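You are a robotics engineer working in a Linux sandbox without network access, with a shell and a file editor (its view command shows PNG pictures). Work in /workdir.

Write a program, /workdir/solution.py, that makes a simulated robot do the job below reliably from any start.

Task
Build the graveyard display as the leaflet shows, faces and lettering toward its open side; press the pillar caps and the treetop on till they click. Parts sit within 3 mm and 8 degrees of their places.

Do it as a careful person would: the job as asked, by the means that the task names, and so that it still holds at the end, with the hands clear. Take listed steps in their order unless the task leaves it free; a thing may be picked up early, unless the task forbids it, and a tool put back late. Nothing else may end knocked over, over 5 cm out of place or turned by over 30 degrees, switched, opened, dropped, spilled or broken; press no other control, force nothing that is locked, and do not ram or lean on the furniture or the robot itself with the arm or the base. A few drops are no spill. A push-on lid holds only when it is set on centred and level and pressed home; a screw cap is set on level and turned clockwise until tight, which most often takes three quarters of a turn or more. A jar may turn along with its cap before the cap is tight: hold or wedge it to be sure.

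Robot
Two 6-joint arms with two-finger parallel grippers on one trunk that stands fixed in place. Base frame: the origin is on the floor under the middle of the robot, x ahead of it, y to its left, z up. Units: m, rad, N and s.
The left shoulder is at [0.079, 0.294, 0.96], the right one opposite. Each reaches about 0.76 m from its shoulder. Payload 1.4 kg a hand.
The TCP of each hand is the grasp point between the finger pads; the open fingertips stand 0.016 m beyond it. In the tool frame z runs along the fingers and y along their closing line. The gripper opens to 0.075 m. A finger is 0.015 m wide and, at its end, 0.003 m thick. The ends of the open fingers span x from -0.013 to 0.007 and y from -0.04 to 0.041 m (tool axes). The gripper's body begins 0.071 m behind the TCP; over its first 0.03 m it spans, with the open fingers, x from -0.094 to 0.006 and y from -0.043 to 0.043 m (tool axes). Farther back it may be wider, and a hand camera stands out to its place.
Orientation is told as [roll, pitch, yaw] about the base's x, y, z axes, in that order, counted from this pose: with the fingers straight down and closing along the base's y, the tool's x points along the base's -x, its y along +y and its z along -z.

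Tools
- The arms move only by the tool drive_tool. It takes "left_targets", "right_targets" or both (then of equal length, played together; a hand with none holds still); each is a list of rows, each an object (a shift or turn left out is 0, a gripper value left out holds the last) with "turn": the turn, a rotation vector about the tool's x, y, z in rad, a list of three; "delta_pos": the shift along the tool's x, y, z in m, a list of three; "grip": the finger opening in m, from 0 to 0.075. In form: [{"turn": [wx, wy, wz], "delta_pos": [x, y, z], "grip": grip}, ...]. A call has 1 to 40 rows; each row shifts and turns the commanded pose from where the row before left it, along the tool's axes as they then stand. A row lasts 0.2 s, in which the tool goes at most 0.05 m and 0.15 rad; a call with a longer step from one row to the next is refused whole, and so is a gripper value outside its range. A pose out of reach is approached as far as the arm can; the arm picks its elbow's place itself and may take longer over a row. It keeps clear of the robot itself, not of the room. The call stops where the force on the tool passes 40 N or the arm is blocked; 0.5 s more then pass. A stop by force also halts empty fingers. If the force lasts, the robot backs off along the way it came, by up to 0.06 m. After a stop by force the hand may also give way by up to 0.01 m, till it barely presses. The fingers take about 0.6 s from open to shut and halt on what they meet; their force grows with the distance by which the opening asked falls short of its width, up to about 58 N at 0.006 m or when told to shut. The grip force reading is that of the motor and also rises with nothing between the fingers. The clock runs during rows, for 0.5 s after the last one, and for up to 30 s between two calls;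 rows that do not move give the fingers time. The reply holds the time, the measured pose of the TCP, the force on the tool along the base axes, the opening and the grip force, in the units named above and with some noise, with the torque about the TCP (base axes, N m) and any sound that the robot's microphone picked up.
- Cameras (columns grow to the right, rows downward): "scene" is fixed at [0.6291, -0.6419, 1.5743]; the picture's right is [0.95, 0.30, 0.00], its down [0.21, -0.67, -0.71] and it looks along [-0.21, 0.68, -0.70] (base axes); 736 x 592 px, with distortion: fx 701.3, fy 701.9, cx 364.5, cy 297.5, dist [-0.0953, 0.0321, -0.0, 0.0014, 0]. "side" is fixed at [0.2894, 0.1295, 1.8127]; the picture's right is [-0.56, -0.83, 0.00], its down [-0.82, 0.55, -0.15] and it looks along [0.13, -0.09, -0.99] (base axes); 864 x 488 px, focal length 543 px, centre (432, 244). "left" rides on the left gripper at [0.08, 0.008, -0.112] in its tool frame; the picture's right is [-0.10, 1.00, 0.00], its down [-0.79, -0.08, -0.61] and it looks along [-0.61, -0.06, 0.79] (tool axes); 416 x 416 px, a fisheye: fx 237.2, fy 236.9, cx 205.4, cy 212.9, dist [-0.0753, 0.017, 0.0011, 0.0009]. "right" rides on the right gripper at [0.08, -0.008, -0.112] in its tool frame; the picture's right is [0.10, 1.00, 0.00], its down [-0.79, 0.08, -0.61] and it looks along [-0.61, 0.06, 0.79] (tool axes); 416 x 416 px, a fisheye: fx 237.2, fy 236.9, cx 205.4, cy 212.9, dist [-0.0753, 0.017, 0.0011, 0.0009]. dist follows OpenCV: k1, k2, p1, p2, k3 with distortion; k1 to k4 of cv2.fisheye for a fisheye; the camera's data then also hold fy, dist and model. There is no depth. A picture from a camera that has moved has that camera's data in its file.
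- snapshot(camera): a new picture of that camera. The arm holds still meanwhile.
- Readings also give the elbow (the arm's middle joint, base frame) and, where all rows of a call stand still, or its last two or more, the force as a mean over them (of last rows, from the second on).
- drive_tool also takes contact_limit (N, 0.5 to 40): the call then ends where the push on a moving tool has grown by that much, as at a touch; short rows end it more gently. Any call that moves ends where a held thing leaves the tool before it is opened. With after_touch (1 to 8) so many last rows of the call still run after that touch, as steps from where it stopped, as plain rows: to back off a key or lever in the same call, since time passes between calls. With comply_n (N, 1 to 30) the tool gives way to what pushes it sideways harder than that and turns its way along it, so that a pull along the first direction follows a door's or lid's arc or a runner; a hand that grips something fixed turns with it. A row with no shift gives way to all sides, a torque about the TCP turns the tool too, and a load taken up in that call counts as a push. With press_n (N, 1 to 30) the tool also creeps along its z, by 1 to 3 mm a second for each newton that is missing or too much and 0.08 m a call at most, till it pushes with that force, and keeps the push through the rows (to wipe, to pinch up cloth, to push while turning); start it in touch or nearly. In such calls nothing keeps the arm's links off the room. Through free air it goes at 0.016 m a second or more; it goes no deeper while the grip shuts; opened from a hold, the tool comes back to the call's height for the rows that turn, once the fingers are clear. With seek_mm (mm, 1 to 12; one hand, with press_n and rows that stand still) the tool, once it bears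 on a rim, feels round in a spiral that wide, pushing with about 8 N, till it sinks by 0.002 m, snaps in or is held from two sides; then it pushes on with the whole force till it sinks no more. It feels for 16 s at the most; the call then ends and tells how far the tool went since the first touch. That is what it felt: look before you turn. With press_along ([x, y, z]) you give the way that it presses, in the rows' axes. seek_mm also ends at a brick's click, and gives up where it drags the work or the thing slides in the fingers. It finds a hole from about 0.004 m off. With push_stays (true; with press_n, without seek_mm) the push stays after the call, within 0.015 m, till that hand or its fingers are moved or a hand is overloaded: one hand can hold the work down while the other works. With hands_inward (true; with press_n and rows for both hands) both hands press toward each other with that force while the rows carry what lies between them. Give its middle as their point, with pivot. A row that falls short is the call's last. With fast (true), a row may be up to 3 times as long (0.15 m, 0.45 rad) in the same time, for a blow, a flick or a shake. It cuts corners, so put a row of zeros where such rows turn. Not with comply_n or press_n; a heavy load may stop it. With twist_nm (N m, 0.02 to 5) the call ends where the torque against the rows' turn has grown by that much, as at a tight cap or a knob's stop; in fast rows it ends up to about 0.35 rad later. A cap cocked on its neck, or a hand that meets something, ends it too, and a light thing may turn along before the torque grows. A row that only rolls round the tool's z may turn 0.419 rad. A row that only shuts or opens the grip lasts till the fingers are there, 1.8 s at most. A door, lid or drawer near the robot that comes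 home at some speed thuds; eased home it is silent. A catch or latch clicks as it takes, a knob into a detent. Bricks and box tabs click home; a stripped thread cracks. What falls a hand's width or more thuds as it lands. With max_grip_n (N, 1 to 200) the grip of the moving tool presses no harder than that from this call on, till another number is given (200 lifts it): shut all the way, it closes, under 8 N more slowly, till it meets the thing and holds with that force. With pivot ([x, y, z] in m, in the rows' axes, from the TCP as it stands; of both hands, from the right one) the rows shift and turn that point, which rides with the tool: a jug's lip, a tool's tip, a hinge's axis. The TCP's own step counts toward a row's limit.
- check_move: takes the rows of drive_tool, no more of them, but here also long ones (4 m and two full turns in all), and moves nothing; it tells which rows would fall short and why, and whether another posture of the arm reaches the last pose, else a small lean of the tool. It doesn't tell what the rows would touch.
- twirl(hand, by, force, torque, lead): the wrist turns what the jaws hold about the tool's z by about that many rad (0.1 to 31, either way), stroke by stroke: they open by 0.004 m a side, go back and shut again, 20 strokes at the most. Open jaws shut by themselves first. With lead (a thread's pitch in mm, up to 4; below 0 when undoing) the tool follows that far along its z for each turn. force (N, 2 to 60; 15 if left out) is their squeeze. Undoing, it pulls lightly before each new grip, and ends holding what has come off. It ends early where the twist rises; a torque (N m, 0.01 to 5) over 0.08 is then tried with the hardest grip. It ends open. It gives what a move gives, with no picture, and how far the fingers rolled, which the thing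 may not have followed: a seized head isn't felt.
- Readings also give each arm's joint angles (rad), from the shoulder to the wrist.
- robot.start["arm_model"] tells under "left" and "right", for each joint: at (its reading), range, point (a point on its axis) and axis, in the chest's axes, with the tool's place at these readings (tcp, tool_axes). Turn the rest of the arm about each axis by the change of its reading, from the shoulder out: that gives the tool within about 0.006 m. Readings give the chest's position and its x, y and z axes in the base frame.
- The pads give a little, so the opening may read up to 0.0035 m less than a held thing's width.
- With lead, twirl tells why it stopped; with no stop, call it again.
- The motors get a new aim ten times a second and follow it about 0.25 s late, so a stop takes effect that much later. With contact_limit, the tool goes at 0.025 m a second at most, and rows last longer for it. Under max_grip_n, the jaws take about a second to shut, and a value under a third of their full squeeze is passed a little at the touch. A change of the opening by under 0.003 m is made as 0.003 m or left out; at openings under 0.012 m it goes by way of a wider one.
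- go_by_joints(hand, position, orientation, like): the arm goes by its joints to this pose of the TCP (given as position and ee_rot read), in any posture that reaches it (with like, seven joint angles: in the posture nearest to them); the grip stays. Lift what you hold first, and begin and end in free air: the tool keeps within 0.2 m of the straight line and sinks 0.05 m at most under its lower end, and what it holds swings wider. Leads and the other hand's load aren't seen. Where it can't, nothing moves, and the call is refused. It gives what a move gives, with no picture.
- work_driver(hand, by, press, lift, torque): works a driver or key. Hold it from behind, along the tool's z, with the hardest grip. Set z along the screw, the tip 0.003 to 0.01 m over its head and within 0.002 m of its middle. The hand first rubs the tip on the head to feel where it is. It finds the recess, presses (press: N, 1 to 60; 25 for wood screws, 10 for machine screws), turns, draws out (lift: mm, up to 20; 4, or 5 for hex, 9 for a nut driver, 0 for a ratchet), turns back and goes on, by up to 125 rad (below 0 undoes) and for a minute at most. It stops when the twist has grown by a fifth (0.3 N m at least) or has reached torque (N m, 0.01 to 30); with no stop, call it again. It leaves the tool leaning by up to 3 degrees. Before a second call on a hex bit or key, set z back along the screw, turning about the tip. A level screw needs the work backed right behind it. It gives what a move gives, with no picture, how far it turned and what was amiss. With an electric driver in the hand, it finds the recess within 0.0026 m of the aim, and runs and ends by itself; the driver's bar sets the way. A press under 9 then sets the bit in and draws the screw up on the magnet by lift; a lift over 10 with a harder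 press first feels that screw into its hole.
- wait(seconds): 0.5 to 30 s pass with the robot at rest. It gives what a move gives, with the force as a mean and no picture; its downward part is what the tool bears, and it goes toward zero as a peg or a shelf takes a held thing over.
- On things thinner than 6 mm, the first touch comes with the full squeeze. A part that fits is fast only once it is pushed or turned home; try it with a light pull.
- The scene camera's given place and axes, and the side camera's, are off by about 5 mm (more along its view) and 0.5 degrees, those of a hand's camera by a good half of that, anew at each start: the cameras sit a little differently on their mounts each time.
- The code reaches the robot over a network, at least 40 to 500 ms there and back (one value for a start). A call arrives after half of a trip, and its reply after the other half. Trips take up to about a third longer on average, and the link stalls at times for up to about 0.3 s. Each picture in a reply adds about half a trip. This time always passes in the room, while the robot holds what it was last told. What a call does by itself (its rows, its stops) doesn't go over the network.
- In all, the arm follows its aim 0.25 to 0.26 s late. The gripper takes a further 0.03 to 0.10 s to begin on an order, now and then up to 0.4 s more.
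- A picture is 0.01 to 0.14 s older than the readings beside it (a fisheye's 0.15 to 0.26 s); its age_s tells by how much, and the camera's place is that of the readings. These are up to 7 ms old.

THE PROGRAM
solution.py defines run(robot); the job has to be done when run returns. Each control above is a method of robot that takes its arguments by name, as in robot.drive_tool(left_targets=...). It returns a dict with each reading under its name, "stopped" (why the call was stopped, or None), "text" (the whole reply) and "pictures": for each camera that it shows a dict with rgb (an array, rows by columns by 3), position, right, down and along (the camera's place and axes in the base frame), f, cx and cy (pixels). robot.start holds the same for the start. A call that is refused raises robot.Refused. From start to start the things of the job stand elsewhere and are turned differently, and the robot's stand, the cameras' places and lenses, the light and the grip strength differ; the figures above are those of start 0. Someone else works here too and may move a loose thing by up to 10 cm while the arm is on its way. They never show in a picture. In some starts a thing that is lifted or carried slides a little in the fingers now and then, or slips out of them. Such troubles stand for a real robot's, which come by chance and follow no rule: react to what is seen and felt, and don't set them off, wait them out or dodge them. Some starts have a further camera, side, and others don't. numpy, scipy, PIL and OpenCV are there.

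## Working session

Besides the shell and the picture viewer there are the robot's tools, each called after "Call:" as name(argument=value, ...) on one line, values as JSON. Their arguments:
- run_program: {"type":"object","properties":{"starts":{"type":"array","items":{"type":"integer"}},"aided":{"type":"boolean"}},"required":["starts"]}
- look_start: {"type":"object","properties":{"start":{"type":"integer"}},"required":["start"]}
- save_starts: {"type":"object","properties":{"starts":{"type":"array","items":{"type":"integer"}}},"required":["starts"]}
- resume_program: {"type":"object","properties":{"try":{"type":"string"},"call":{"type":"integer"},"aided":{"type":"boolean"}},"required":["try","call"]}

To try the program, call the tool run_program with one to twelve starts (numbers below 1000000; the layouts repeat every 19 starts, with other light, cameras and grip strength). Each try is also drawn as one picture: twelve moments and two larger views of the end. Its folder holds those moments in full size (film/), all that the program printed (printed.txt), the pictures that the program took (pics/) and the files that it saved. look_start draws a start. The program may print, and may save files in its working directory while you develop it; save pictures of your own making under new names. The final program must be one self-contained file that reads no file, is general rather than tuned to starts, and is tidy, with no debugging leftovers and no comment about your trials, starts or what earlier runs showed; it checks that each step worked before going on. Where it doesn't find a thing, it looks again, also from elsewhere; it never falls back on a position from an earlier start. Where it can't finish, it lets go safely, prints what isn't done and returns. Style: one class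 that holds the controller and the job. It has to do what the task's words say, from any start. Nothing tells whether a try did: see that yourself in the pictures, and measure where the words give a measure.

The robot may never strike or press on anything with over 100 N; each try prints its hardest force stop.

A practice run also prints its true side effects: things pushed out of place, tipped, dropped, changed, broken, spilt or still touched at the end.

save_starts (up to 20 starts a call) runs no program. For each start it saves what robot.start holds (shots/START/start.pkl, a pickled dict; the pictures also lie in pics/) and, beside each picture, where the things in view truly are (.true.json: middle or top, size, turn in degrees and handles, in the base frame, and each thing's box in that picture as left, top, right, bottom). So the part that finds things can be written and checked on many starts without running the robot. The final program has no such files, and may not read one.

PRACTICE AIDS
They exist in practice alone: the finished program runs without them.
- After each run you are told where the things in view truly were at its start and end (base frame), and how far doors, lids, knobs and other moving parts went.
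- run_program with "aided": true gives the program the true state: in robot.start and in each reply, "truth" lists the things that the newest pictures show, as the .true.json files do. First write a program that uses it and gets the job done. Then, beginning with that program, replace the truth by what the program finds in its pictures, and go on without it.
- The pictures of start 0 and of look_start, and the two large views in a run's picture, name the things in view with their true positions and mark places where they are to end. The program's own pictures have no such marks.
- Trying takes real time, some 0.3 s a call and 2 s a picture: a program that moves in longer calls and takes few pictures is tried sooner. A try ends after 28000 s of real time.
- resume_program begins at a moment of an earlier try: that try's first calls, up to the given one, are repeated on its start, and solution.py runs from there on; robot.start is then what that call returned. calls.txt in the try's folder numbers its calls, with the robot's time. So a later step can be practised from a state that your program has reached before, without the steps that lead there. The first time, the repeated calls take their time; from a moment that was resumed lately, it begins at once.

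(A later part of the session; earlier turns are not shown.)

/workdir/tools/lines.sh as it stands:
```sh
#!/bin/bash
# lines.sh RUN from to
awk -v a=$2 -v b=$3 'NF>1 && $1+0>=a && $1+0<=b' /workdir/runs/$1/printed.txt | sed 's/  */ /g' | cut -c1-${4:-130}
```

View /workdir/runs/045_start96/film.png

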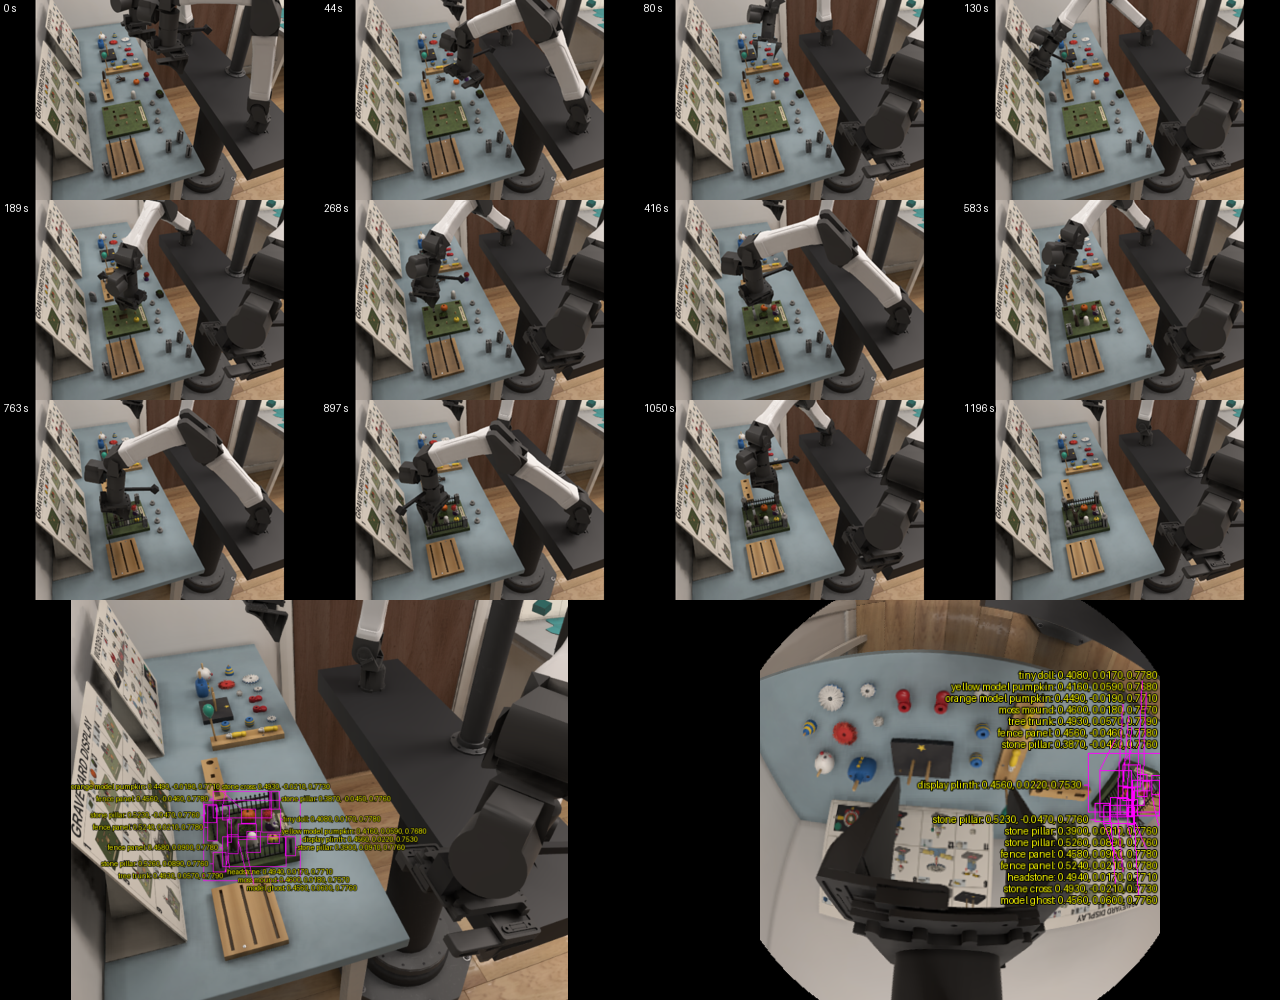

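```bash
cd /workdir && ls runs/045_start96/film runs/045_start96 | head -40; cat src/b_things.py | sed -n 1,229p
```

```text
runs/045_start96:
calls.txt
film
film.png
lenses.pkl
moves.pkl
pics
printed.txt
solution.py
state_0000.pkl
state_0036.pkl
state_0056.pkl
state_0076.pkl
state_0097.pkl
state_0122.pkl
state_0144.pkl
state_0164.pkl
state_0194.pkl
state_0215.pkl
state_0224.pkl
state_0244.pkl
state_0271.pkl
state_0292.pkl
state_0315.pkl
state_0340.pkl
state_0362.pkl
state_0384.pkl
state_0393.pkl
state_0417.pkl
state_0445.pkl
state_0471.pkl
state_0499.pkl
state_0522.pkl
state_0536.pkl
state_0545.pkl

runs/045_start96/film:
00_0s.png
01_44s.png
02_80s.png
PEGS = np.array([(-38, -2), (-36, -42), (6, -46), (42, -6)])


def plinth_shape():
    pockets = [block(i * 68, j * 68, 18.8, 18.8, 4, 18) for i in (-1, 1) for j in (-1, 1)]
    pockets += [block(4, 38, 31, 10.8, 4, 18), block(42, 38, 13, 8.8, 4, 18), block(4, 4, 25.2, 33.2, 4, 18),
                lathe([(8.5, 4), (8.5, 18)], -36, 36)]
    return model([solid(block(0, 0, 168, 168, 0, 16), "grass", [solid(pocket, "bare") for pocket in pockets]),
                  solid(block(0, -74, 84.3, 13.3, 15, 16.3), "label"), solid(block(0, -74, 77, 5.5, 15, 16.35), "text")]
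                 + [solid(lathe([(2.7, 15), (2.7, 25.2), (2, 27)], x, y, 12), "peg") for x, y in PEGS])


def pillar_shape():
    grooves = [solid(block(s * 10.1, 0, 10, 5.2, 11.8, 70), "groove") for s in (-1, 1)]
    grooves += [solid(block(0, s * 10.1, 5.2, 10, 11.8, 70), "groove") for s in (-1, 1)]
    return model([solid(block(0, 0, 18, 18, 0, 10.6), "stone"),
                  solid(block(0, 0, 17.7, 17.7, 9.6, 57.2), "stone", grooves),
                  solid(lathe([(4.3, 56), (4.3, 61.3), (1.9, 64.3)], sides=10), "stone")])


def cap_shape():
    return model([solid(lathe([(11.5, 0), (11.7, 5), (11.3, 7.4), (3, 8.8)], sides=16), "stone",
                        [solid(lathe([(4.2, -3), (4.2, 7)], sides=10), "groove")]),
                  solid(egg((0, 0, 16), (6.65, 6.65, 6.5)), "stone")])


def headstone_shape():
    outline = [(15 * np.cos(a), 39.7 + 14.9 * np.sin(a)) for a in np.linspace(0, np.pi, 9)] + [(15, 0), (-15, 0)]
    return model([solid([(x, y, z) for x, z in outline for y in (-5, 5)], "stone"),
                  solid(block(0, -5, 21, 0.2, 37.3, 44.4), "writing")])


def cross_shape():
    return model([solid(block(0, 0, 12, 8, 0, 57.5), "stone"), solid(block(0, 0, 28, 8, 37, 46), "stone")])


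def trunk_shape():
    return model([solid(lathe([(7.6, 0), (7.6, 13.6), (6, 61.4)], sides=14), "bark"),
                  solid(lathe([(2.8, 60), (2.8, 68.3), (0.8, 71)], sides=10), "bark")])


def treetop_shape():
    boughs = [[(-3.7, 1.2, 13.5), (-9.6, 7.8, 28.4), (-9.8, 10.3, 33.9), (-16.3, 12, 47.2)],
              [(5.9, 4.1, 16.9), (11.4, 6.1, 26.4), (15.5, 6.4, 35.1), (20.3, 10.3, 42.7)],
              [(0.6, -3.9, 15.7), (1.4, -9.7, 23.1), (-1.4, -12.9, 33.5), (0.5, -19.4, 41.5)]]
    twigs = [[(-10.5, 5.4, 25.8), (-17.3, 2.4, 28.9), (-21.9, 1, 35.7)], [(-10, 9, 32.6), (-4.8, 10.2, 38.4), (0.7, 12, 47.8)],
             [(14.8, 5, 31.9), (11.5, 0, 39.9), (11.4, -3.3, 47.8)], [(-1.5, -11.9, 35), (-3.7, -8.6, 39), (-7.1, -5, 48.4)],
             [(0.1, -9.5, 24.7), (8.7, -15.7, 28.7), (12.5, -19, 35.3)]]
    solids = [solid(lathe([(8.2, 0), (8.5, 3.5), (8.4, 12.3), (3.6, 20.6)], sides=14), "bark",
                    [solid(lathe([(3.8, -3), (3.8, 10)], sides=10), "soil")])]
    for lines, radii in ((boughs, (3.2, 2.7, 1.95, 0.95)), (twigs, (1.6, 1.2, 0.55))):
        solids += [solid(limb(line[i], line[i + 1], radii[i], radii[i + 1], 6), "bark")
                   for line in lines for i in range(len(line) - 1)]
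    return model(solids)


def mound_shape():
    moss = np.array(lathe([(1, 20.5), (1, 24), (0.71, 26.5)], sides=12)) * (12, 16.1, 1)
    return model([solid(block(0, 0, 23.8, 32, 0, 21.5), "soil"), solid(moss, "moss")])


def pumpkin_shape(paint, radii, height, top):
    profile = zip(radii, np.array([0, 0.13, 0.36, 0.6, 0.85, 1]) * height)
    return model([solid(lathe(profile, sides=14), paint),
                  solid(lathe([(2.6, height - 2), (1.6, top)], sides=6), "stalk")])


def ghost_shape():
    sheet = solid(lathe([(11.8, 0), (9.7, 27), (8.8, 33), (6.5, 37), (3.5, 39)], sides=16), "white")
    eyes = [solid(egg((s * 3.85, -8.3, 28.9), (1.7, 1.2, 2.2), 6), "ink") for s in (-1, 1)]
    return model([sheet, solid(egg((0, -9.5, 21.9), (1.8, 1.2, 2.5), 6), "ink")] + eyes)


def doll_shape():
    solids = [solid(lathe([(11, 0), (11.5, 3), (10.4, 11), (7.3, 20.5)], sides=14), "dress"),
              solid(egg((0, -0.2, 32.1), (10.5, 10.5, 10.5)), "white"),
              solid(egg((0, 0, 0), (13.3, 12.8, 9.1)) @ rot_x(-0.75).T + (0, 4.5, 35.9), "hair"),
              solid(lathe([(10.5, 21), (9.5, 24)], sides=10), "white"),
              solid(egg((0, -10.6, 32.9), (1.5, 1, 1.3), 6), "hair")]
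    for s in (-1, 1):
        solids += [solid(limb((s * 9.6, -1.4, 17.7), (s * 10.5, -7.4, 9.4), 2.3, 2.3, 6), "white"),
                   solid(limb((s * 5.8, -6, 4.2), (s * 7.9, -16, 3.9), 3.1, 3.1, 6), "white"),
                   solid(egg((s * 8, -17, 4.6), (3.1, 2.6, 4.6), 6), "ink"),
                   solid(egg((s * 3.9, -9, 35.3), (1.3, 1, 1.3), 6), "ink")]
    return model(solids)


def fence_shape():
    solids = [solid(block(s * 59.7, 0, 5.6, 3.6, 0, 44), "iron") for s in (-1, 1)]
    solids += [solid(block(0, 0, 123, 4, low, high), "iron") for low, high in ((4, 8), (30, 33.3))]
    for x in np.arange(-5, 6) * 9.83:
        solids += [solid(block(x, 0, 1.9, 1.9, 4, 39.2), "iron"),
                   solid(block(x, 0, 3.9, 1.9, 39, 39.2) + [(x, 0, 44)], "iron")]
    return model(solids)


def rack_shape():
    slots = [solid(block(0, k * 38.2, 128, 5.6, 4, 30), "bare") for k in (-1, 0, 1)]
    return model([solid(block(0, 0, 142.6, 107.4, 0, 14.6), "wood", slots)])


def stand_shape():
    slots = [block(-51.9, 0, 31.4, 11, 4, 30), block(7.5, 0, 14, 9, 4, 30), lathe([(8.7, 4), (8.7, 30)], 61.8, 0, 14)]
    return model([solid(block(0, 0, 156, 40, 0, 13), "wood", [solid(slot, "bare") for slot in slots])])


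def leaflet_shape(x=0.0, y=0.0):
    """A leaning card on its easel, from the middle of its foot."""
    card = [(x + i * 210, y + j + 99 * k, 280 * k) for i in (-1, 1) for j in (0, 3) for k in (0, 1)]
    return model([solid(card, "paper"), solid(block(x, y + 68, 420, 130, 0, 3) + card[1::2], "other")])


def bench_shape():
    """The table, the wall and the other kit, from the middle of the fence rack."""
    return model([solid(block(500, -2, 1250, 500, -30, 0), "table"), solid(block(500, 455, 2400, 400, -100, 900), "other"),
                  solid(block(533.5, -102.5, 47, 195, 0, 14), "wood"), solid(block(533, -125, 22, 130, 14, 32), "other"),
                  solid(lathe([(4, 14), (4, 95)], 533, -18, 6), "wood"), solid(egg((533, -18, 106), (19, 19, 23), 8), "other"),
                  solid(block(840, -95, 520, 270, 0, 35), "other"), solid(block(840, -40, 400, 110, 0, 90), "other")]
                 + leaflet_shape(740, 110).solids)


def hand_shape(side, gap):
    """The two fingers and their slides, in the tool's frame."""
    def section(z, outer, far, inner):
        return [(x, y, z) for x in (6.3, far) for y in (inner, outer)]

    def slab(x0, x1, y0, y1, z0, z1):
        return [(x, y, z) for x in (x0, x1) for y in (y0, y1) for z in (z0, z1)]

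    def finger(points, s):
        return solid([(x, side * s * (gap / MM / 2 + y), z) for x, y, z in points], "hand")

    solids = []
    knuckle = section(-4.3, 5.3, -20.9, 0.6)
    for s, upper in ((1, section(-51.3, 24, -59.5, 3.2) + section(-70.7, 24.5, -75.5, 4.2)),
                     (-1, section(-55.1, 25.8, -62.6, 3.4) + section(-62.7, 25.3, -68.9, 3.8))):
        solids += [finger(section(15.5, 2.75, -4.8, 0.4) + section(9.3, 4.5, -10.9, 0.5) + knuckle, s),
                   finger(knuckle + upper, s)]
    return model(solids + [finger(slab(7, -12, -34.6, 5, -64.5, -70.7), 1), finger(slab(7, -12, -34.6, -6, -70.7, -78), 1),
                           finger(slab(-80, 0, 4, 24.5, -70.7, -66.7), 1)])


PALM = model([solid(block(-40, 0, 96, 92, -99, -73), "hand"), solid(lathe([(33, -95), (33, -170)], -44, 0, 12), "hand")])


BEAM = model([solid(block(60, 0, 270, 900, 815, 900), "hand"), solid(lathe([(45, 900), (45, 1900)], 10, 0, 8), "hand")])
BENCH = bench_shape()
FURNITURE = model(bench_shape().solids[1:])
OPEN_TABLE = model([solid(block(700, 0, 1000, 2000, 710, 740), "table")])
TABLE = 0.74
ROUND = 24
X, Y, Z = np.eye(3)


def make_kind(name, shape, turns, pinches=(), rests=(), rights=0, bulk=None, rough=0.2, vivid=1.0, face=()):
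    """turns: in how many yaws it looks the same. pinches: middle, yaw of the closing line (None for any) and width.

    rests: what points up when it lies on the table. rights: from what lean, in degrees, it falls upright.
    rough: by how many mm the model is off. vivid: how well its paints stand out from the table.
    face: marks that tell its front, as dark spots, plain spots beside them, their normal and their contrast."""
    rests = [np.array(up) / norm(up) for up in (Z, *rests)]
    return Record(name=name, shape=shape, turns=turns, pinches=pinches, rights=rights, bulk=bulk or shape, grasps=None,
                  rough=rough * MM, vivid=vivid, face=face, rests=rests, usual=rests[name == "treetop"],
                  points=skin(bulk or shape, 0.006),
                  dots=dotted(shape, 240 if shape.radius < 0.06 else 900))


def upright_pinches(heights, yaw, width):
    return [((0, 0, z), yaw, width) for z in heights]


KINDS = {kind.name: kind for kind in [
    make_kind("plinth", plinth_shape(), 1, [((*(a + b) / 2, 24), np.arctan2(*(b - a)[::-1]) / DEG, norm(b - a) + 5.4)
                                            for a, b in zip(PEGS, PEGS[1:])], rough=0.08),
    make_kind("rack", rack_shape(), 2), make_kind("stand", stand_shape(), 1), make_kind("leaflet", leaflet_shape(), 1),
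    make_kind("yellow pumpkin", pumpkin_shape("yellow", (7.5, 9.8, 11.3, 11.2, 9.2, 5), 18.3, 23.6), ROUND,
              upright_pinches([8], None, 23), [X, (1, 0, -1)], 20, rough=0.4),
    make_kind("orange pumpkin", pumpkin_shape("orange", (8, 12.3, 14.7, 14.6, 12, 5), 23.5, 28.8), ROUND,
              upright_pinches([11], None, 30), [X, (1, 0, -1)], 20, rough=0.4),
    make_kind("mound", mound_shape(), 2, upright_pinches([10, 19.5], 0, 24) + upright_pinches([10, 19.5], 90, 32),
              [X, Y, -Z], 20, rough=0.3),
    make_kind("cross", cross_shape(), 2, upright_pinches([26, 41, 51], 90, 8) + upright_pinches([26, 53], 0, 12)
              + [((0, y, 41.5), 0, 28) for y in (0, -3, 3)], [Y]),
    make_kind("headstone", headstone_shape(), 1, upright_pinches([28, 42], 90, 10) + upright_pinches([22], 0, 30)
              + [((0, y, 34), 0, 30) for y in (0, -3, 3)],
              [X, -X, Y, -Y], face=[([(x, -5, z) for x in np.arange(-9, 10, 1.5) for z in (38.5, 41, 43.5)],
                                     [(x, -5, z) for x in np.arange(-8, 9, 2) for z in (21, 24, 47.5)], -Y, 0.16)]),
    make_kind("doll", doll_shape(), 1, upright_pinches([15.5], None, 22), [X, -X, -Y, (0, 1, 0.2)],
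              bulk=model([solid(lathe([(11.5, 0), (11.5, 20), (10, 38), (5, 45)], sides=16), "dress"),
                          solid(block(0, -10, 21, 16, 0, 7), "white")]), rough=0.5, vivid=0.5),
    make_kind("ghost", ghost_shape(), 1, upright_pinches([12, 20], None, 22), [X, -X, Y, -Y], rough=0.4,
              face=[([(x, y, z)], [(0.9 * x, 0.9 * y, z + 4.5), (x, y, z - 4.5), (x - 3.8, y + 1, z), (x + 3.8, y + 1, z)],
                     np.array([x, y, 2]) / norm([x, y, 2]), 0.6)
                    for x, y, z in ((-3.85, -8.9, 28.9), (3.85, -8.9, 28.9), (0, -10.3, 21.9))]),
    make_kind("trunk", trunk_shape(), ROUND, upright_pinches([26, 40, 54], None, 14), [X]),
    make_kind("pillar", pillar_shape(), 4, upright_pinches([24, 37, 49], 0, 18), [X]),
    make_kind("fence", fence_shape(), 2, [((x, 0, 39), 90, 4) for x in (0, -30, 30)], [Y],
              bulk=model([solid(block(0, 0, 125, 4, 0, 44), "iron")]), rough=0.12),
    make_kind("cap", cap_shape(), ROUND, upright_pinches([7], None, 23.4), [X, (0.9, 0, -0.42)], 30),
    make_kind("treetop", treetop_shape(), 1, upright_pinches([6], None, 17),
              [(-0.06, -0.99, 0.1), (0.89, 0.44, 0.1), (-0.8, 0.6, 0.1)], rough=0.4)]}


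def make_seat(name, kind, x, y, z, depth, yaw=0, on=(), base="plinth"):
    """A place for a part on a base: how deep the part goes in, and the seats whose parts carry it."""
    return Record(name=name, kind=KINDS[kind], place=pose(np.array([x, y, z]) * MM, rot_z(yaw * DEG)),
                  depth=depth * MM, on=on, base=base, clicks=kind in ("cap", "treetop"))


CORNERS = {"back left": (-68, 68), "back right": (68, 68), "front left": (-68, -68), "front right": (68, -68)}
SEATS = [make_seat(kind, kind, x, y, z, 12 if z == 4 else 11) for kind, x, y, z in (
    ("yellow pumpkin", -36, -42, 16), ("orange pumpkin", 42, -6, 16), ("mound", 4, 4, 4), ("cross", 42, 38, 4),
    ("headstone", 4, 38, 4), ("doll", 6, -46, 16), ("ghost", -38, -2, 16), ("trunk", -36, 36, 4))]
SEATS += [make_seat(corner + " pillar", "pillar", x, y, 4, 12) for corner, (x, y) in CORNERS.items()]
SEATS += [make_seat("back fence", "fence", 0, 68, 16, 45.5, 0, ("back left pillar", "back right pillar")),
          make_seat("left fence", "fence", -68, 0, 16, 45.5, 90, ("front left pillar", "back left pillar")),
          make_seat("right fence", "fence", 68, 0, 16, 45.5, 90, ("front right pillar", "back right pillar"))]
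SEATS += [make_seat(corner + " cap", "cap", x, y, 61.5, 7.2, 0, (corner + " pillar",)) for corner, (x, y) in CORNERS.items()]
SEATS += [make_seat("treetop", "treetop", -36, 36, 65.4, 9.6, 0, ("trunk",))]

SLOTS = [make_seat(f"slot {k + 2}", "fence", 0, k * 38.2, 4, 10.6, base="rack") for k in (-1, 0, 1)]
SLOTS += [make_seat(kind + " slot", kind, x, 0, 4, 9, base="stand") for kind, x in (("headstone", -51.9), ("cross", 7.5), ("trunk", 61.8))]

SEAT_DOUBT = np.array([1, 1, 1.5, 2.5, 2.5, 4])
RACK_PLAY = np.array([1.5, 0.5, 0, 2, 0, 0.2])
STAND_ON_BENCH = pose((0.3885, 0.003, 0))
LANDMARKS = dotted(model([solid(block(215, -85, 680, 330, -1, 0), "table"), BENCH.solids[2]] + KINDS["rack"].shape.solids
                         + moved(KINDS["stand"].shape.solids, STAND_ON_BENCH)), 2400)
LEAFLET_FOOT = dotted(model([solid([(i * 210, j + 35 * k, 99 * k) for i in (-1, 1) for j in (0, 1) for k in (0, 1)], "paper")]), 1500)
```

```bash
cd /workdir && tools/lines.sh 045_start108 636 664 190; echo; tools/lines.sh 045_start106 560 590 190; cat tools/pic.py
```

```text
638 treetop q0.19 s0.4 b0.86 
638 PLAN t1394 cpu103 treetop [359.8 -194.8] right cost 4.5 to treetop tilts 17 70 w17 z4 lean False
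640 treetop q0.14 s1.5 b0.77 
642 landed [-0.3 0.2 0.9 -0.2 -0.2 0.2] [0.1 1.0 1.4]
643 grip 15.8 of 17.0, 53.1 N
645 treetop q0.22 s1.5 b1.00 held [3.5 0.0 12.1]
647 treetop q0.28 s0.9 b1.00 held [3.9 0.1 12.2]
647 plinth q0.38 s3.7 b-0.05 
647 trunk q0.62 s2.5 b0.27 
649 hover [-1.1 0.1 6.1] aside [0.0 0.0] F 0.78
650 treetop q0.25 s0.6 b1.00 held [4.0 0.1 12.7]
650 plinth q0.58 s8.5 b-0.20 
650 plinth q0.66 s3.5 b0.43 
650 TROUBLE the plinth is not where it was
651 PLAN t1425 cpu110 treetop [407.9 102.2] right cost 11.3 to [369.3 -215.1] tilts 70 17 w17 z5 lean False
652 ! None ['heard: thud, thud, thud']
653 treetop q0.36 s1.7 b1.00 held [4.1 0.1 12.5]
657 treetop q0.18 s2.8 b0.75 
657 PLAN t1441 cpu111 treetop [368.9 -211.3] left cost 4.3 to treetop tilts 50 34 w17 z6 lean False
660 treetop q0.42 s2.3 b0.80 
660 TROUBLE there is no room for the hand
662 PLAN t1460 cpu112 treetop [368.3 -210.2] left cost 5.8 to treetop tilts 34 51 w17 z6 lean False
664 treetop q0.31 s1.2 b0.90 
664 GAP trunk [298.6 -75.3 743.4] -858/1308
664 GAP pillar [327.2 -110.6 744.0] -4662/5027
664 GAP fence [333.0 -42.8 755.8] -4145/4479

560 plinth q0.27 s2.7 b0.48 
560 cap q0.06 s1.4 b0.83 
560 PLACED front right cap [0.7 0.1 0.2 -0.4 -0.5 -0.1] True
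560 PLAN t1162 cpu77 treetop [485.7 -80.7] right cost 6.4 to treetop tilts 15 73 w17 z6 lean False
562 treetop q0.18 s1.3 b0.80 
564 landed [1.3 0.7 -0.5 0.2 -0.5 0.3] [-1.4 -1.5 0.5]
565 grip 15.9 of 17.0, 55.8 N
567 treetop q0.47 s2.5 b1.00 held [6.7 -0.0 11.7]
569 treetop q0.46 s1.8 b1.00 held [6.4 0.1 10.9]
569 plinth q0.61 s3.5 b-0.11 
569 TROUBLE the plinth is not where it was
572 plinth q0.23 s2.4 b0.53 
572 rack q0.21 s2.1 b0.77 
572 PLAN t1192 cpu80 treetop [432.6 39.7] right cost 7.8 to treetop tilts 18 74 w17 z5 lean False
574 treetop q0.39 s1.1 b1.00 held [6.2 0.1 10.8]
574 plinth q0.48 s2.9 b-0.11 
574 TROUBLE the plinth is not where it was
577 plinth q0.28 s1.8 b0.44 
577 rack q0.20 s2.7 b0.62 
577 stand q0.20 s1.3 b0.45 
577 PLAN t1208 cpu82 aside treetop [412.8 11.2] right cost 1.5 DUMP [421.3 -201.4 759.3]
579 treetop q0.30 s0.9 b1.00 held [6.1 0.0 10.7]
583 treetop q0.16 s2.5 b0.70 
583 PLAN t1221 cpu84 treetop [420.3 -208.2] right cost 4.6 to treetop tilts 17 70 w17 z4 lean False
585 treetop q0.21 s0.7 b0.72 
587 landed [-0.6 -0.1 1.4 0.0 0.1 -0.2] [-0.2 -0.4 0.3]
588 grip 15.9 of 17.0, 56.5 N
590 treetop q0.26 s0.9 b1.00 held [3.0 -0.0 11.7]
import sys,glob,cv2,numpy as np
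sys.path.insert(0,'/workdir/tools'); from tile import tile
# pic.py RUN call... : the pictures taken at these calls (snapshot calls), cropped
d='/workdir/runs/'+sys.argv[1]; snaps=[int(l.split()[0]) for l in open(d+'/calls.txt') if 'snapshot' in l]
fs=[f for f in sorted(glob.glob(d+'/pics/*.png'),key=lambda f:int(f.split('/')[-1].split('_')[0]) if f.split('/')[-1][0].isdigit() else 0) if '/000_' not in f and '_end' not in f]
full='full' in sys.argv; snaps=snaps[-len(fs):]; ims=[]; names=[]
for n in [int(x) for x in sys.argv[2:] if x!='full']:
    k=int(np.argmin(np.abs(np.array(snaps)-n))); im=cv2.imread(fs[k])[::-1,::-1]
    im=im if full else cv2.resize(im[120:340,100:320],None,fx=1.5,fy=1.5,interpolation=cv2.INTER_CUBIC)
    ims.append((255*(im/255.)**.7).astype('uint8')); names.append(str(snaps[k]))
print(len(fs),len(snaps)); cv2.imwrite('/workdir/tmp/a.png',tile(ims,4 if not full else 3,names))
```

```bash
cd /workdir && cat src/f_find.py
```

```text
    # ------------------------------------------------------------ finding things

    def survey(self):
        """Find the bench and everything on it, and learn the arms' flaws on the way."""
        for arm in self.arms:
            self.park(arm)
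        views, need = [], None
        for arm in self.arms:
            views.append(self.overview(arm))
            self.find_leaflet(views)
            cells = self.ground(0.02)
            need = np.ones(len(cells))[:, None] * np.ones(len(SIDES)) if need is None else need
            views += islice(self.views_of(cells, need, [arm]), 7)
            self.find_leaflet(views)
            self.park(arm)
        for thing, share in self.discover(views, False):
            if thing.parent is None and share < 0.6:
                self.lose(thing)
        if any(thing.lost for thing in self.parts):
            self.discover(views, True)
        self.surveyed = True

    def overview(self, arm):
        """A view from high up in which the plinth and the bench are recognised."""
        for number, (bearing, tilt) in enumerate(((-40, 25), (-25, 35), (-55, 25), (-35, 10))):
            place = arm_root(arm.side)[:3, 3] + rot_z(arm.side * bearing * DEG) @ (0.32, 0, 0.02)
            self.travel(arm, pose(place, hand_turn(arm.side * (bearing + 15) * DEG, tilt * DEG)), WIDE, 3)
            view = self.snapshot(arm)
            if number == 0:
                self.study_hand(view)
            if self.watch_plinth(view) and (not self.rack.lost or self.find_bench(view)):
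                return self.observe(view, False)
        raise RuntimeError("the plinth and the bench are not in sight")

    def watch_plinth(self, view):
        """Track the plinth in a view, or look for it anew. Tells whether the view shows it."""
        if not self.plinth.lost:
            expect(view, self.scene(view, self.parts + [self.plinth]))
            if self.in_sight(view, self.plinth) < 1500 or view.pose[2, 3] < TABLE + LOW_VIEW:
                return False
            self.loosen(self.plinth, (0.1, 0.1, 0, 0, 0, 0.05))
            if self.track(view, self.plinth, (5, 5, 0, 0, 0, 3)):
                return True
        dots, self.plinth.lost = self.plinth.kind.dots, True
        expect(view, self.scene(view, self.parts))
        grid = np.array([pose((x, y, TABLE)) for x in np.arange(0.24, 0.84, 0.03) for y in np.arange(-0.45, 0.5, 0.03)])
        starts = best_of([view], dots, grid, 1) @ FACE_SPINS[:18:6]
        place = best_of([view], dots, climb([view], dots, starts, sliding(25, 15), self.chance, 30), 1)
        place = best_of([view], dots, climb([view], dots, place @ FACE_SPINS[::18], tumbling(4, 2), self.chance, 40), 1)[0]
        gain, covered, _ = support([view], dots, place[None])[:, 0]
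        if gain < 0.35 * covered or covered < 2500:
            return False
        self.reset(self.plinth, None, pose((*place[:2, 3], TABLE), rot_z(yaw_of(place))), (25, 25, 0, 0, 0, 4))
        self.plinth.lost = not self.track(view, self.plinth, (5, 5, 0, 0, 0, 3))
        return not self.plinth.lost

    def find_bench(self, view):
        """Find the table with its rack and stand, on which the plinth lies."""
        expect(view, self.scene(view))
        view.explained[:] = 0.5
        middle = self.where(self.plinth)[:3, 3]
        grid = np.array([pose(middle, rot_z(yaw * DEG)) @ pose((-x, -y, 0)) for yaw in range(-170, 0, 10)
                         for x in np.arange(0, 0.45, 0.03) for y in np.arange(-0.16, 0.06, 0.03)])
        places = climb([view], LANDMARKS, best_of([view], LANDMARKS, grid, 6), sliding(15, 4), self.chance, 24)
        place = best_of([view], LANDMARKS, places, 1)
        gain, covered, _ = support([view], LANDMARKS, place)[:, 0]
        self.note("bench", place[0, :3, 3] * 1e3, yaw_of(place[0]) / DEG, gain, covered)
        if gain < 0.1 * covered:
            return False
        self.reset(self.rack, None, place[0], (5, 5, 0, 0, 0, 1.5))
        self.reset(self.stand, None, place[0] @ STAND_ON_BENCH, (6, 6, 0, 0, 0, 2))
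        return True

    def find_leaflet(self, views):
        self.recall(views, [self.leaflet])
        starts = self.where(self.rack) @ np.array([pose((x, 0.095, 0)) for x in (0.14, 0.22)])
        places = climb(views, LEAFLET_FOOT, starts, sliding(20, 2), self.chance, 20, 10)
        self.reset(self.leaflet, None, best_of(views, LEAFLET_FOOT, places, 1)[0], (3, 3, 0, 0, 0, 1))

    def recall(self, views, without=()):
        """Bring earlier views up to date with what is known now."""
        for view in views:
            view.pose = self.where(self.rack) @ view.from_rack
            expect(view, self.scene(view, without))

    def observe(self, view, with_plinth=True):
        """Learn from a view what it tells of the known things."""
        if with_plinth:
            self.watch_plinth(view)
        for holder in (self.rack, self.stand):
            self.adopt([view], self.seat_guesses([slot for slot in SLOTS if getattr(self, slot.base) is holder]))
            expect(view, self.scene(view, self.parts + [holder]))
            if self.in_sight(view, holder) > 1000:
                self.track(view, holder, (0, 0, 0, 0, 0, 0))
        self.notice_gaps(view)
        view.from_rack = self.relate(self.rack, view.arm.camera)[0]
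        return view

    def ground(self, spacing):
        """A grid of points just above the table, the plinth, the rack and the stand."""
        grid = np.stack(np.meshgrid(np.arange(-0.122, 0.56, spacing), np.arange(-0.245, 0.245, spacing), [0], indexing="ij"), -1)
        points = apply(self.where(self.rack), grid.reshape(-1, 3))
        for holder in (self.plinth, self.rack, self.stand):
            body, local = holder.shape.solids[0].corners, apply(inverse(self.where(holder)), points)
            points[np.all(np.abs(local[:, :2]) < body.max(0)[:2], 1) & (not holder.lost), 2] = TABLE + body[:, 2].max()
        return points + Z * GROUND_RISE

    def views_of(self, points, need, arms, near=0.22):
        """Yield views, each from where a camera sees most of the points from the sides that are still needed."""
        while True:
            options = [self.vantage(arm, points, need, near) for arm in arms]
            best = max(options, key=lambda option: option.worth * (1 if option.arm.parked else 1.3))
            if best.worth <= 0:
                return
            arm = best.arm
            need *= (1 - 0.85 * best.sights) * (1 - 0.4 * best.sights.max(1, keepdims=True))
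            self.park(self.other(arm))
            self.travel(arm, best.tool, None if arm.held else WIDE, 3)
            yield self.observe(self.snapshot(arm))

    def vantage(self, arm, points, need, near):
        """The best of many random poses for an arm's camera."""
        count, chance = 1500, self.chance
        aims = points[chance.choice(len(points), count, p=need.sum(1) / need.sum())]
        bearings = np.arctan2(*(aims - arm.root.place[:3, 3]).T[1::-1]) + chance.normal(0, 0.9, count)
        angles = np.c_[bearings, -chance.uniform(-0.3, 0.9, count), chance.normal(0, 0.25, count)]
        tools = np.tile(np.eye(4), (count, 1, 1))
        tools[:, :3, :3] = Rotation.from_euler("ZYX", angles).as_matrix() @ DOWNWARD
        rays = np.c_[chance.uniform(-0.5, 0.5, count), chance.uniform(-0.6, -0.1, count), np.ones(count)]
        rays *= (near * chance.uniform(0.7, 1.4, count) / np.linalg.norm(rays, axis=1))[:, None]
        tools[:, :3, 3] = aims - np.einsum("nij,nj->ni", tools[:, :3, :3], apply(arm.camera.place, rays))
        postures, strain = self.strain(arm, tools)
        lowest = TABLE + (0.095 if any(thing.lost for thing in self.things) else 0.04) + 0.05 * bool(arm.held)
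        kept = np.flatnonzero((strain < 1.2) & (tools[:, 2, 3] > lowest))[:150]
        if len(kept):
            kept = kept[self.room_for(arm, postures[kept], WIDE, self.obstacles([arm.held]), False, horizon=0.03) > 0.022]
        if not len(kept):
            return Record(arm=arm, worth=0)
        blank, heights = self.blank_view(arm, np.eye(4), WIDE), self.heights([arm.held])
        blank.nearness = np.where(blank.usable, draw(arm.lens, [blank.hand], (0, 0, arm.lens.width, arm.lens.height), False)[0][0], 1e3).ravel()
        best = Record(arm=arm, worth=0)
        for tool in tools[kept]:
            camera = tool @ arm.camera.place
            _, distances, clear = glimpse(blank, apply(inverse(camera), points).T)
            ways = (camera[:3, 3] - points) / distances[:, None]
            marks = points[:, None] + ways[:, None] * np.minimum(SIGHT_STEPS, distances[:, None])[..., None]
            clear &= np.all(heights[height_cells(marks)] < marks[..., 2], 1)
            sights = np.maximum(ways @ SIDES.T, 0) ** 3 * (clear * np.minimum(near / distances, 1) ** 2)[:, None]
            if np.sum(sights * need) > best.worth:
                best = Record(arm=arm, worth=np.sum(sights * need), tool=tool, sights=sights)
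        return best

    def heights(self, without):
        """A map of how high the known things stand."""
        heights = np.zeros((HEIGHT_CELLS, HEIGHT_CELLS))
        for thing in self.things:
            if not thing.lost and thing not in without:
                points = apply(self.where(thing), thing.kind.points)
                np.maximum.at(heights, height_cells(points), points[:, 2])
        return heights

    def odd_sites(self, views, thorough):
        """Points of the ground over which the views show something that is not known: the middles of such spots, or all."""
        ground, totals = self.ground(0.003), 0
        points = np.vstack([ground, ground + Z * 0.025]) if thorough else ground
        for view in views:
            panels = [Record(shape=thing.kind.bulk, place=inverse(view.pose) @ self.where(thing))
                      for thing in self.parts if thing.kind.name == "fence" and not thing.lost]
            barred = maximum_filter(draw(view.lens, panels, (0, 0, view.lens.width, view.lens.height), False)[1][0], 5).ravel()
            pixels, distances, clear = glimpse(view, apply(inverse(view.pose), points).T)
            vague = (barred[pixels] > 0) | (view.explained[pixels] == 0.75)
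            weights = clear / np.maximum(distances, 0.2) ** 3
            totals = totals + weights * np.where(vague, [[0], [0.15]], [1 - view.explained[pixels], np.ones(len(points))])
        odd = (totals[0] > (0.6 if thorough else 0.8) * (totals[1] + 3)).reshape(1 + thorough, GROUND_COLUMNS, -1).any(0)
        odd = blurred(odd.astype(np.float32), 2.0)
        if not thorough:
            return thinned(ground[((odd == maximum_filter(odd, 5)) & (odd > 0.45)).ravel()], 0.008) - Z * GROUND_RISE
        ground, odd = ground.reshape(*odd.shape, 3)[::2, ::2].reshape(-1, 3), maximum_filter(odd, 5)[::2, ::2].ravel()
        return ground[[k for k in np.argsort(-odd)[:250] if odd[k] > 0.4]] - Z * GROUND_RISE

    def missing(self, kind):
        return [thing for thing in self.parts if thing.kind is kind and thing.lost]

    def seat_guesses(self, seats):
        """Guesses that lost parts stand in those of the seats that are free."""
        guesses = []
        for seat in seats:
            base, kind = getattr(self, seat.base), seat.kind
            if self.missing(kind) and not base.lost and not self.occupant(seat) and all(name in self.seated for name in seat.on):
                spins = FACE_SPINS[::3] if kind.name in ("doll", "treetop") else FACE_SPINS[:1]
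                guesses += [Record(kind=kind, place=self.seat_pose(seat) @ spin, weight=1.15, base=base,
                                   spreads=(0.4, 0.4, 1, 1.5, 1.5, 8 if len(spins) > 1 else 1)) for spin in spins]
        return guesses

    def occupant(self, seat):
        """The part that stands in or just over a seat, if any."""
        middle = apply(self.where(getattr(self, seat.base)), seat.place[:3, 3])
        for thing in self.parts:
            place = self.where(thing)
            if (thing.kind is seat.kind and not thing.lost and thing.parent not in self.arms
                    and norm((place[:3, 3] - middle) * [1, 1, 0.4]) < 0.008 and lean_of(place) < 30 * DEG):
                return thing
        return None

    def site_guesses(self, views, kind, sites, ups):
        """Guesses that a part of this kind rests at one of the sites with one of these sides up (None for any)."""
        guesses, wanted = [], 4 + 3 * len(self.missing(kind))
        holders = self.obstacles([thing for thing in self.parts if thing not in self.seated.values()])
        for up in ups:
            upright = up is kind.rests[0]
            if up is None:
                turns = Rotation.random(150, random_state=self.chance).as_matrix()
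            else:
                turns = [rot_z(yaw * DEG) @ turn(least_turn(up, Z)) for yaw in np.arange(0, 360 / (kind.turns if upright else 1), 22.5)]
            places = np.array([pose(site) for site in sites])[:, None] @ np.array([resting(kind.shape, r, 0, 0, 0) for r in turns])
            gains, covered, _ = support(views, kind.dots, places.reshape(-1, 4, 4)).reshape(3, len(sites), -1)
            scores = np.maximum(gains, 0) ** 2 / (covered + 1)
            chosen = [k for k in np.argsort(-scores.max(1))[:wanted] if scores[k].max() > 0]
            if chosen:
                size = max(4, 0.2 * kind.shape.radius / MM)
                starts = places[chosen, scores[chosen].argmax(1)]
                ends = (climb(views, kind.dots, starts, tumbling(size, 14), self.chance, 40, 14) if up is None
                        else climb(views, kind.dots, starts, sliding(size, 12), self.chance))
                spreads = (3, 3, 3, 10, 10, 10) if up is None else (2, 2, 0.1, 0.1, 0.1, 6) if upright else (2, 2, 1, 6, 6, 6)
                ends = ends[clearance(carried(ends, kind.shape.middle[None]), np.zeros(1), holders) > -2 * MM]
                guesses += [Record(kind=kind, place=place, weight=0.7 if up is None else 1 if up is kind.usual else 0.8, base=None,
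                                   spreads=spreads) for place in ends]
        return guesses

    def discover(self, views, thorough, any_way=False):
        """Give the lost parts the poses that account best for what the known scene leaves unexplained.

        A quick search thinks only of parts that rest as they usually do."""
        self.recall(views)
        self.adopt(views, self.seat_guesses(SLOTS))
        sites, guesses = self.odd_sites(views, thorough), self.seat_guesses(SEATS)
        for kind in KINDS.values():
            if self.missing(kind) and len(sites):
                guesses += self.site_guesses(views, kind, sites, kind.rests + [None] * any_way if thorough else [kind.usual])
        return self.adopt(views, guesses)

    def adopt(self, views, guesses):
        """Accept the guesses that hold up, the best first. Gives the parts found, and how plainly each shows."""
        accepted = []
        for guess in guesses:
            guess.rated, guess.score = -1, np.inf
        while guesses:
            guess = guesses.pop(int(np.argmax([guess.score for guess in guesses])))
            kind, middle = guess.kind, apply(guess.place, guess.kind.shape.middle)
            if not self.missing(kind) or sum(other is kind and norm(middle - point) < 0.008 for other, point in self.mirages) > 1:
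                continue
            if guess.rated < len(accepted):
                tables = [support([view], kind.dots, JITTERS @ guess.place) for view in views]
                guess.totals = sum(table[:, table[0].argmax()] for table in tables)
                guess.rated, guess.score = len(accepted), guess.weight * guess.totals[0]
                gain, covered, alike = guess.totals
                needed = kind.vivid * max(120, 0.2 * covered) if guess.base in (None, self.plinth) else 150 - min(covered, 130)
                guesses += [guess] * bool(gain > needed and alike > 0.45 * covered)
                continue
            if guess.base is None:
                guess.place = best_turned(views, kind, guess.place, self.chance)
            thing = min(self.missing(kind), key=lambda thing: norm(self.where(thing)[:3, 3] - middle))
            self.reset(thing, guess.base, inverse(self.where(guess.base)) @ guess.place, guess.spreads)
            thing.faced = not kind.face
            self.note("found", thing, guess.totals)
            accepted.append((thing, guess.totals[0] / guess.totals[1] / kind.vivid))
            for view in views:
                expect(view, [Record(shape=kind.shape, place=inverse(view.pose) @ guess.place)], False)
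                self.read_face(view, thing)
        return accepted

    def search(self, thing):
        """Look for a lost thing: first near where it was, then all over the bench."""
        thing.searches += 1
        cells = self.ground(0.02)
        distances = np.linalg.norm(cells[:, :2] - self.where(thing)[:2, 3], axis=1)
        need = np.exp(-0.5 * (distances / (0.06 * thing.searches ** 1.5)) ** 2)[:, None] * np.ones(len(SIDES)) + 1e-4
        views = []
        for view in islice(self.views_of(cells, need, self.arms), 1 + 2 * thing.searches):
            views.append(view)
            if not thing.lost:
                break
        if not self.plinth.lost:
            self.discover(views, True, thing.searches > 1)

    def read_face(self, view, thing):
        """Gather what a view tells of where a thing's face is."""
        if not thing.faced:
            thing.signs += np.max([face_evidence(view, thing.kind, shifted(self.where(thing), Z * rise) @ FACE_SPINS)
                                   for rise in (-2 * MM, 0, 2 * MM)], 0)

    def inspect(self, thing):
        """Look at a thing from several sides, turning its model's face to where it most likely is, until that is plain."""
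        middle = apply(self.where(thing), thing.shape.middle)
        options = np.arange(0, len(FACE_SPINS), 1 if thing.kind.name == "ghost" else len(FACE_SPINS) // 2)
        need = 0.4 + np.maximum(-SIDES @ self.where(thing)[:3, 1], 0)[None]
        for view in islice(self.views_of((middle + Z * 0.02)[None], need, self.arms, 0.17), 4):
            self.find_again(view, thing, (6, 6, 0.3, 0.5, 0.5, 10))
            expect(view, self.scene(view))
            self.read_face(view, thing)
            best = options[blurred(np.tile(thing.signs, 3)[None], 1.0)[0, len(FACE_SPINS) + options].argmax()]
            thing.place, thing.signs = thing.place @ FACE_SPINS[best], np.roll(thing.signs, -best)
            rivals = thing.signs[options[np.abs(wrap(options, len(FACE_SPINS))) > 9]]
            self.note("signs", thing.kind.name, best * 5, thing.signs[0], rivals.max())
            if thing.signs[0] > rivals.max() + 0.35 and (len(options) == 2 or thing.signs[0] > 0.3):
                self.loosen(thing, (0.3, 0.3, 0, 0, 0, 6))
                thing.faced = self.track(view, thing, (2, 2, 0.3, 0.5, 0.5, 10))
                self.note("faced", thing.kind.name, yaw_of(self.where(thing)) / DEG)
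                return

    def find_again(self, view, thing, slack):
        """Track a thing that the view must show."""
        if thing.lost or not self.track(view, thing, slack):
            self.mirages.append((thing.kind, apply(self.where(thing), thing.shape.middle)))
            self.lose(thing)
            raise RuntimeError(f"the {thing.kind.name} is not where it was")
```

```bash
cd /workdir && python tools/pic.py 045_start108 647 650 653 full && cp tmp/a.png tmp/b.png && python tools/pic.py 045_start106 569 574 590 full && python -c "
import cv2,numpy as np
cv2.imwrite('/workdir/tmp/a.png',np.vstack([cv2.imread('/workdir/tmp/b.png'),cv2.imread('/workdir/tmp/a.png')]))"; grep -n "LOW_VIEW =" src/*
```

```text
301 301
174 174
src/c_vision2.py:143:LOW_VIEW = 45 * MM
```

View /workdir/tmp/a.png

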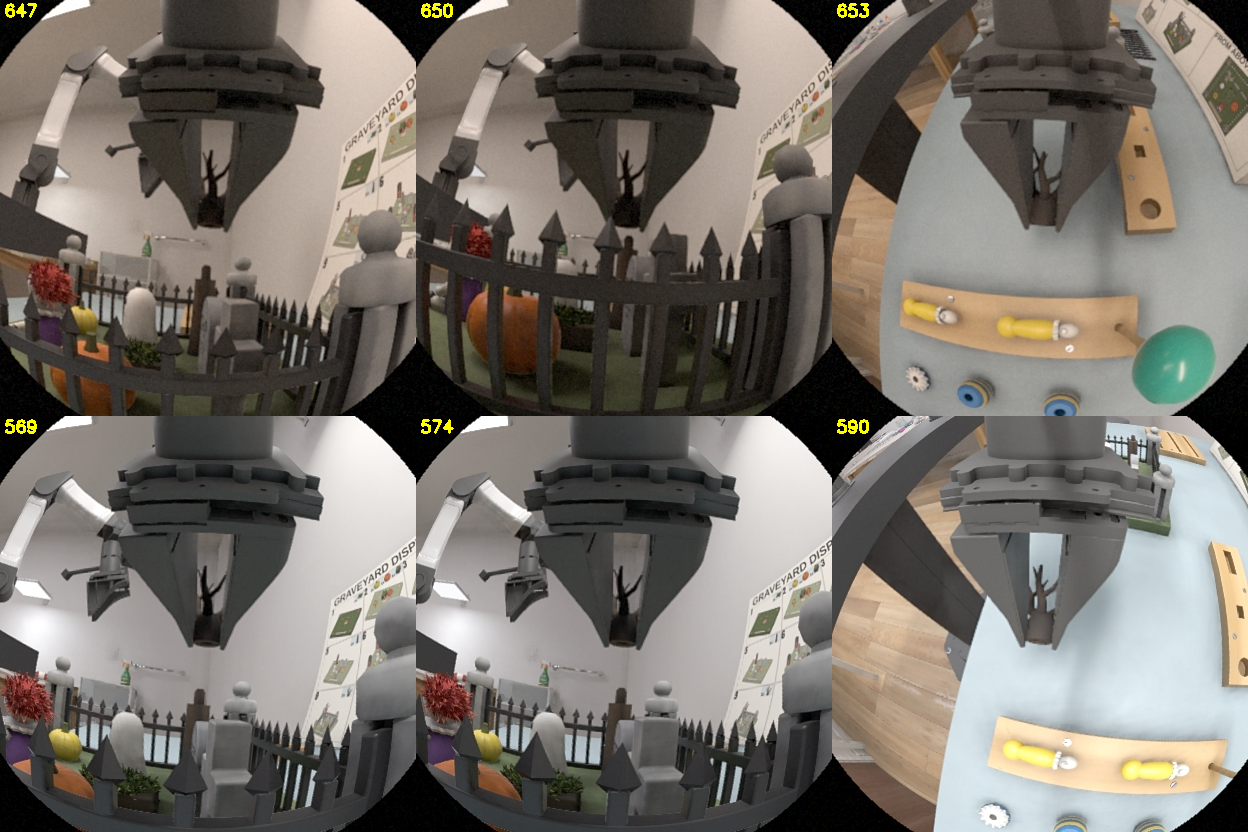

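```bash
cd /workdir && tools/lines.sh 045_start101 176 232 150 | head -70; python tools/pic.py 045_start101 181 184 187 196 200 203 full
```

```text
177 plinth q0.14 s1.1 b0.81 
177 cross q0.11 s0.6 b0.46 
177 PLACED cross [0.0 0.1 0.1 -0.3 0.1 -0.4] True
179 stand q0.19 s1.3 b0.62 
179 headstone q0.13 s0.5 b0.82 
179 signs headstone 0 1.42 -0.21
179 headstone q0.13 s0.4 b0.82 
179 FACED headstone -15.19
179 PLAN t410 cpu37 headstone [650.4 -229.7] right cost 8.0 to [468.9 -57.4] tilts 30 19 w10 z42 lean True
181 headstone q0.51 s8.0 b0.00 
181 TROUBLE there is no room for the hand
182 PLAN t419 cpu42 headstone [646.6 -218.9] right cost 13.6 to [468.9 -57.5] tilts 29 2 w10 z42 lean True
184 headstone q0.10 s4.5 b0.00 
184 TROUBLE there is no room for the hand
185 PLAN t433 cpu47 headstone [645.8 -204.8] right cost 11.3 to [399.6 3.5] tilts 31 11 w30 z34 lean True
187 headstone q0.07 s4.0 b0.00 
189 landed [-1.2 0.7 -0.3 -0.1 -0.0 -0.1] [-2.0 -1.5 1.0]
190 grip 13.3 of 30.0, 11.0 N
192 TROUBLE the fingers did not get the headstone
194 PLAN t458 cpu50 headstone [655.9 -188.4] right cost 8.2 to [399.7 3.5] tilts 22 5 w10 z42 lean False
196 headstone q0.32 s6.8 b0.71 
196 TROUBLE there is no room for the hand
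198 PLAN t472 cpu53 headstone [659.8 -218.4] right cost 11.7 to [399.7 3.5] tilts 28 14 w10 z42 lean True
200 headstone q0.25 s2.4 b0.88 
202 landed [-1.2 -1.1 1.7 0.2 -0.0 0.0] [-3.8 -1.0 0.2]
205 landed [-0.5 -0.3 -0.8 0.1 0.1 -0.1] [-5.6 -1.2 0.5]
206 grip 9.5 of 10.0, 29.0 N
207 pull 5.00 9.50 [8.7 0.6 8.4 0.2 -2.2 0.0]
208 pull 6.50 9.50 [20.2 1.5 32.4 0.4 -5.5 0.1]
211 headstone q0.56 s5.1 b1.00 held [8.6 0.0 51.1]
211 PLAN t499 cpu54 headstone [669.8 -229.6] right cost 4.1 to [399.7 3.5] tilts 28 12 w10 z55 lean False
213 headstone q0.16 s8.1 b1.00 held [7.0 -4.1 65.0]
217 headstone q0.32 s3.9 b0.07 
217 PLAN t512 cpu55 headstone [394.9 8.0] left cost 0.9 to headstone tilts 10 10 w10 z42 lean False
220 headstone q0.34 s1.3 b0.07 
222 landed [-1.4 -0.8 0.7 0.0 0.1 0.2] [-0.4 0.8 0.1]
223 grip 10.0 of 10.0, 49.6 N
225 headstone q0.44 s6.5 b1.00 held [6.2 0.0 52.8]
225 PLAN t533 cpu56 headstone [394.5 9.5] left cost 0.9 to headstone tilts 10 13 w11 z49 lean False
227 headstone q0.23 s5.8 b1.00 held [7.2 2.6 59.4]
227 plinth q0.11 s3.4 b0.75 
229 hover [-1.2 0.1 6.6] aside [0.0 0.0] F -0.12
230 headstone q0.25 s2.5 b1.00 held [16.3 5.6 57.7]
230 plinth q0.12 s2.1 b0.76 
232 hover [-0.2 0.2 -1.0] aside [0.0 0.0] F -0.6
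196 196
```

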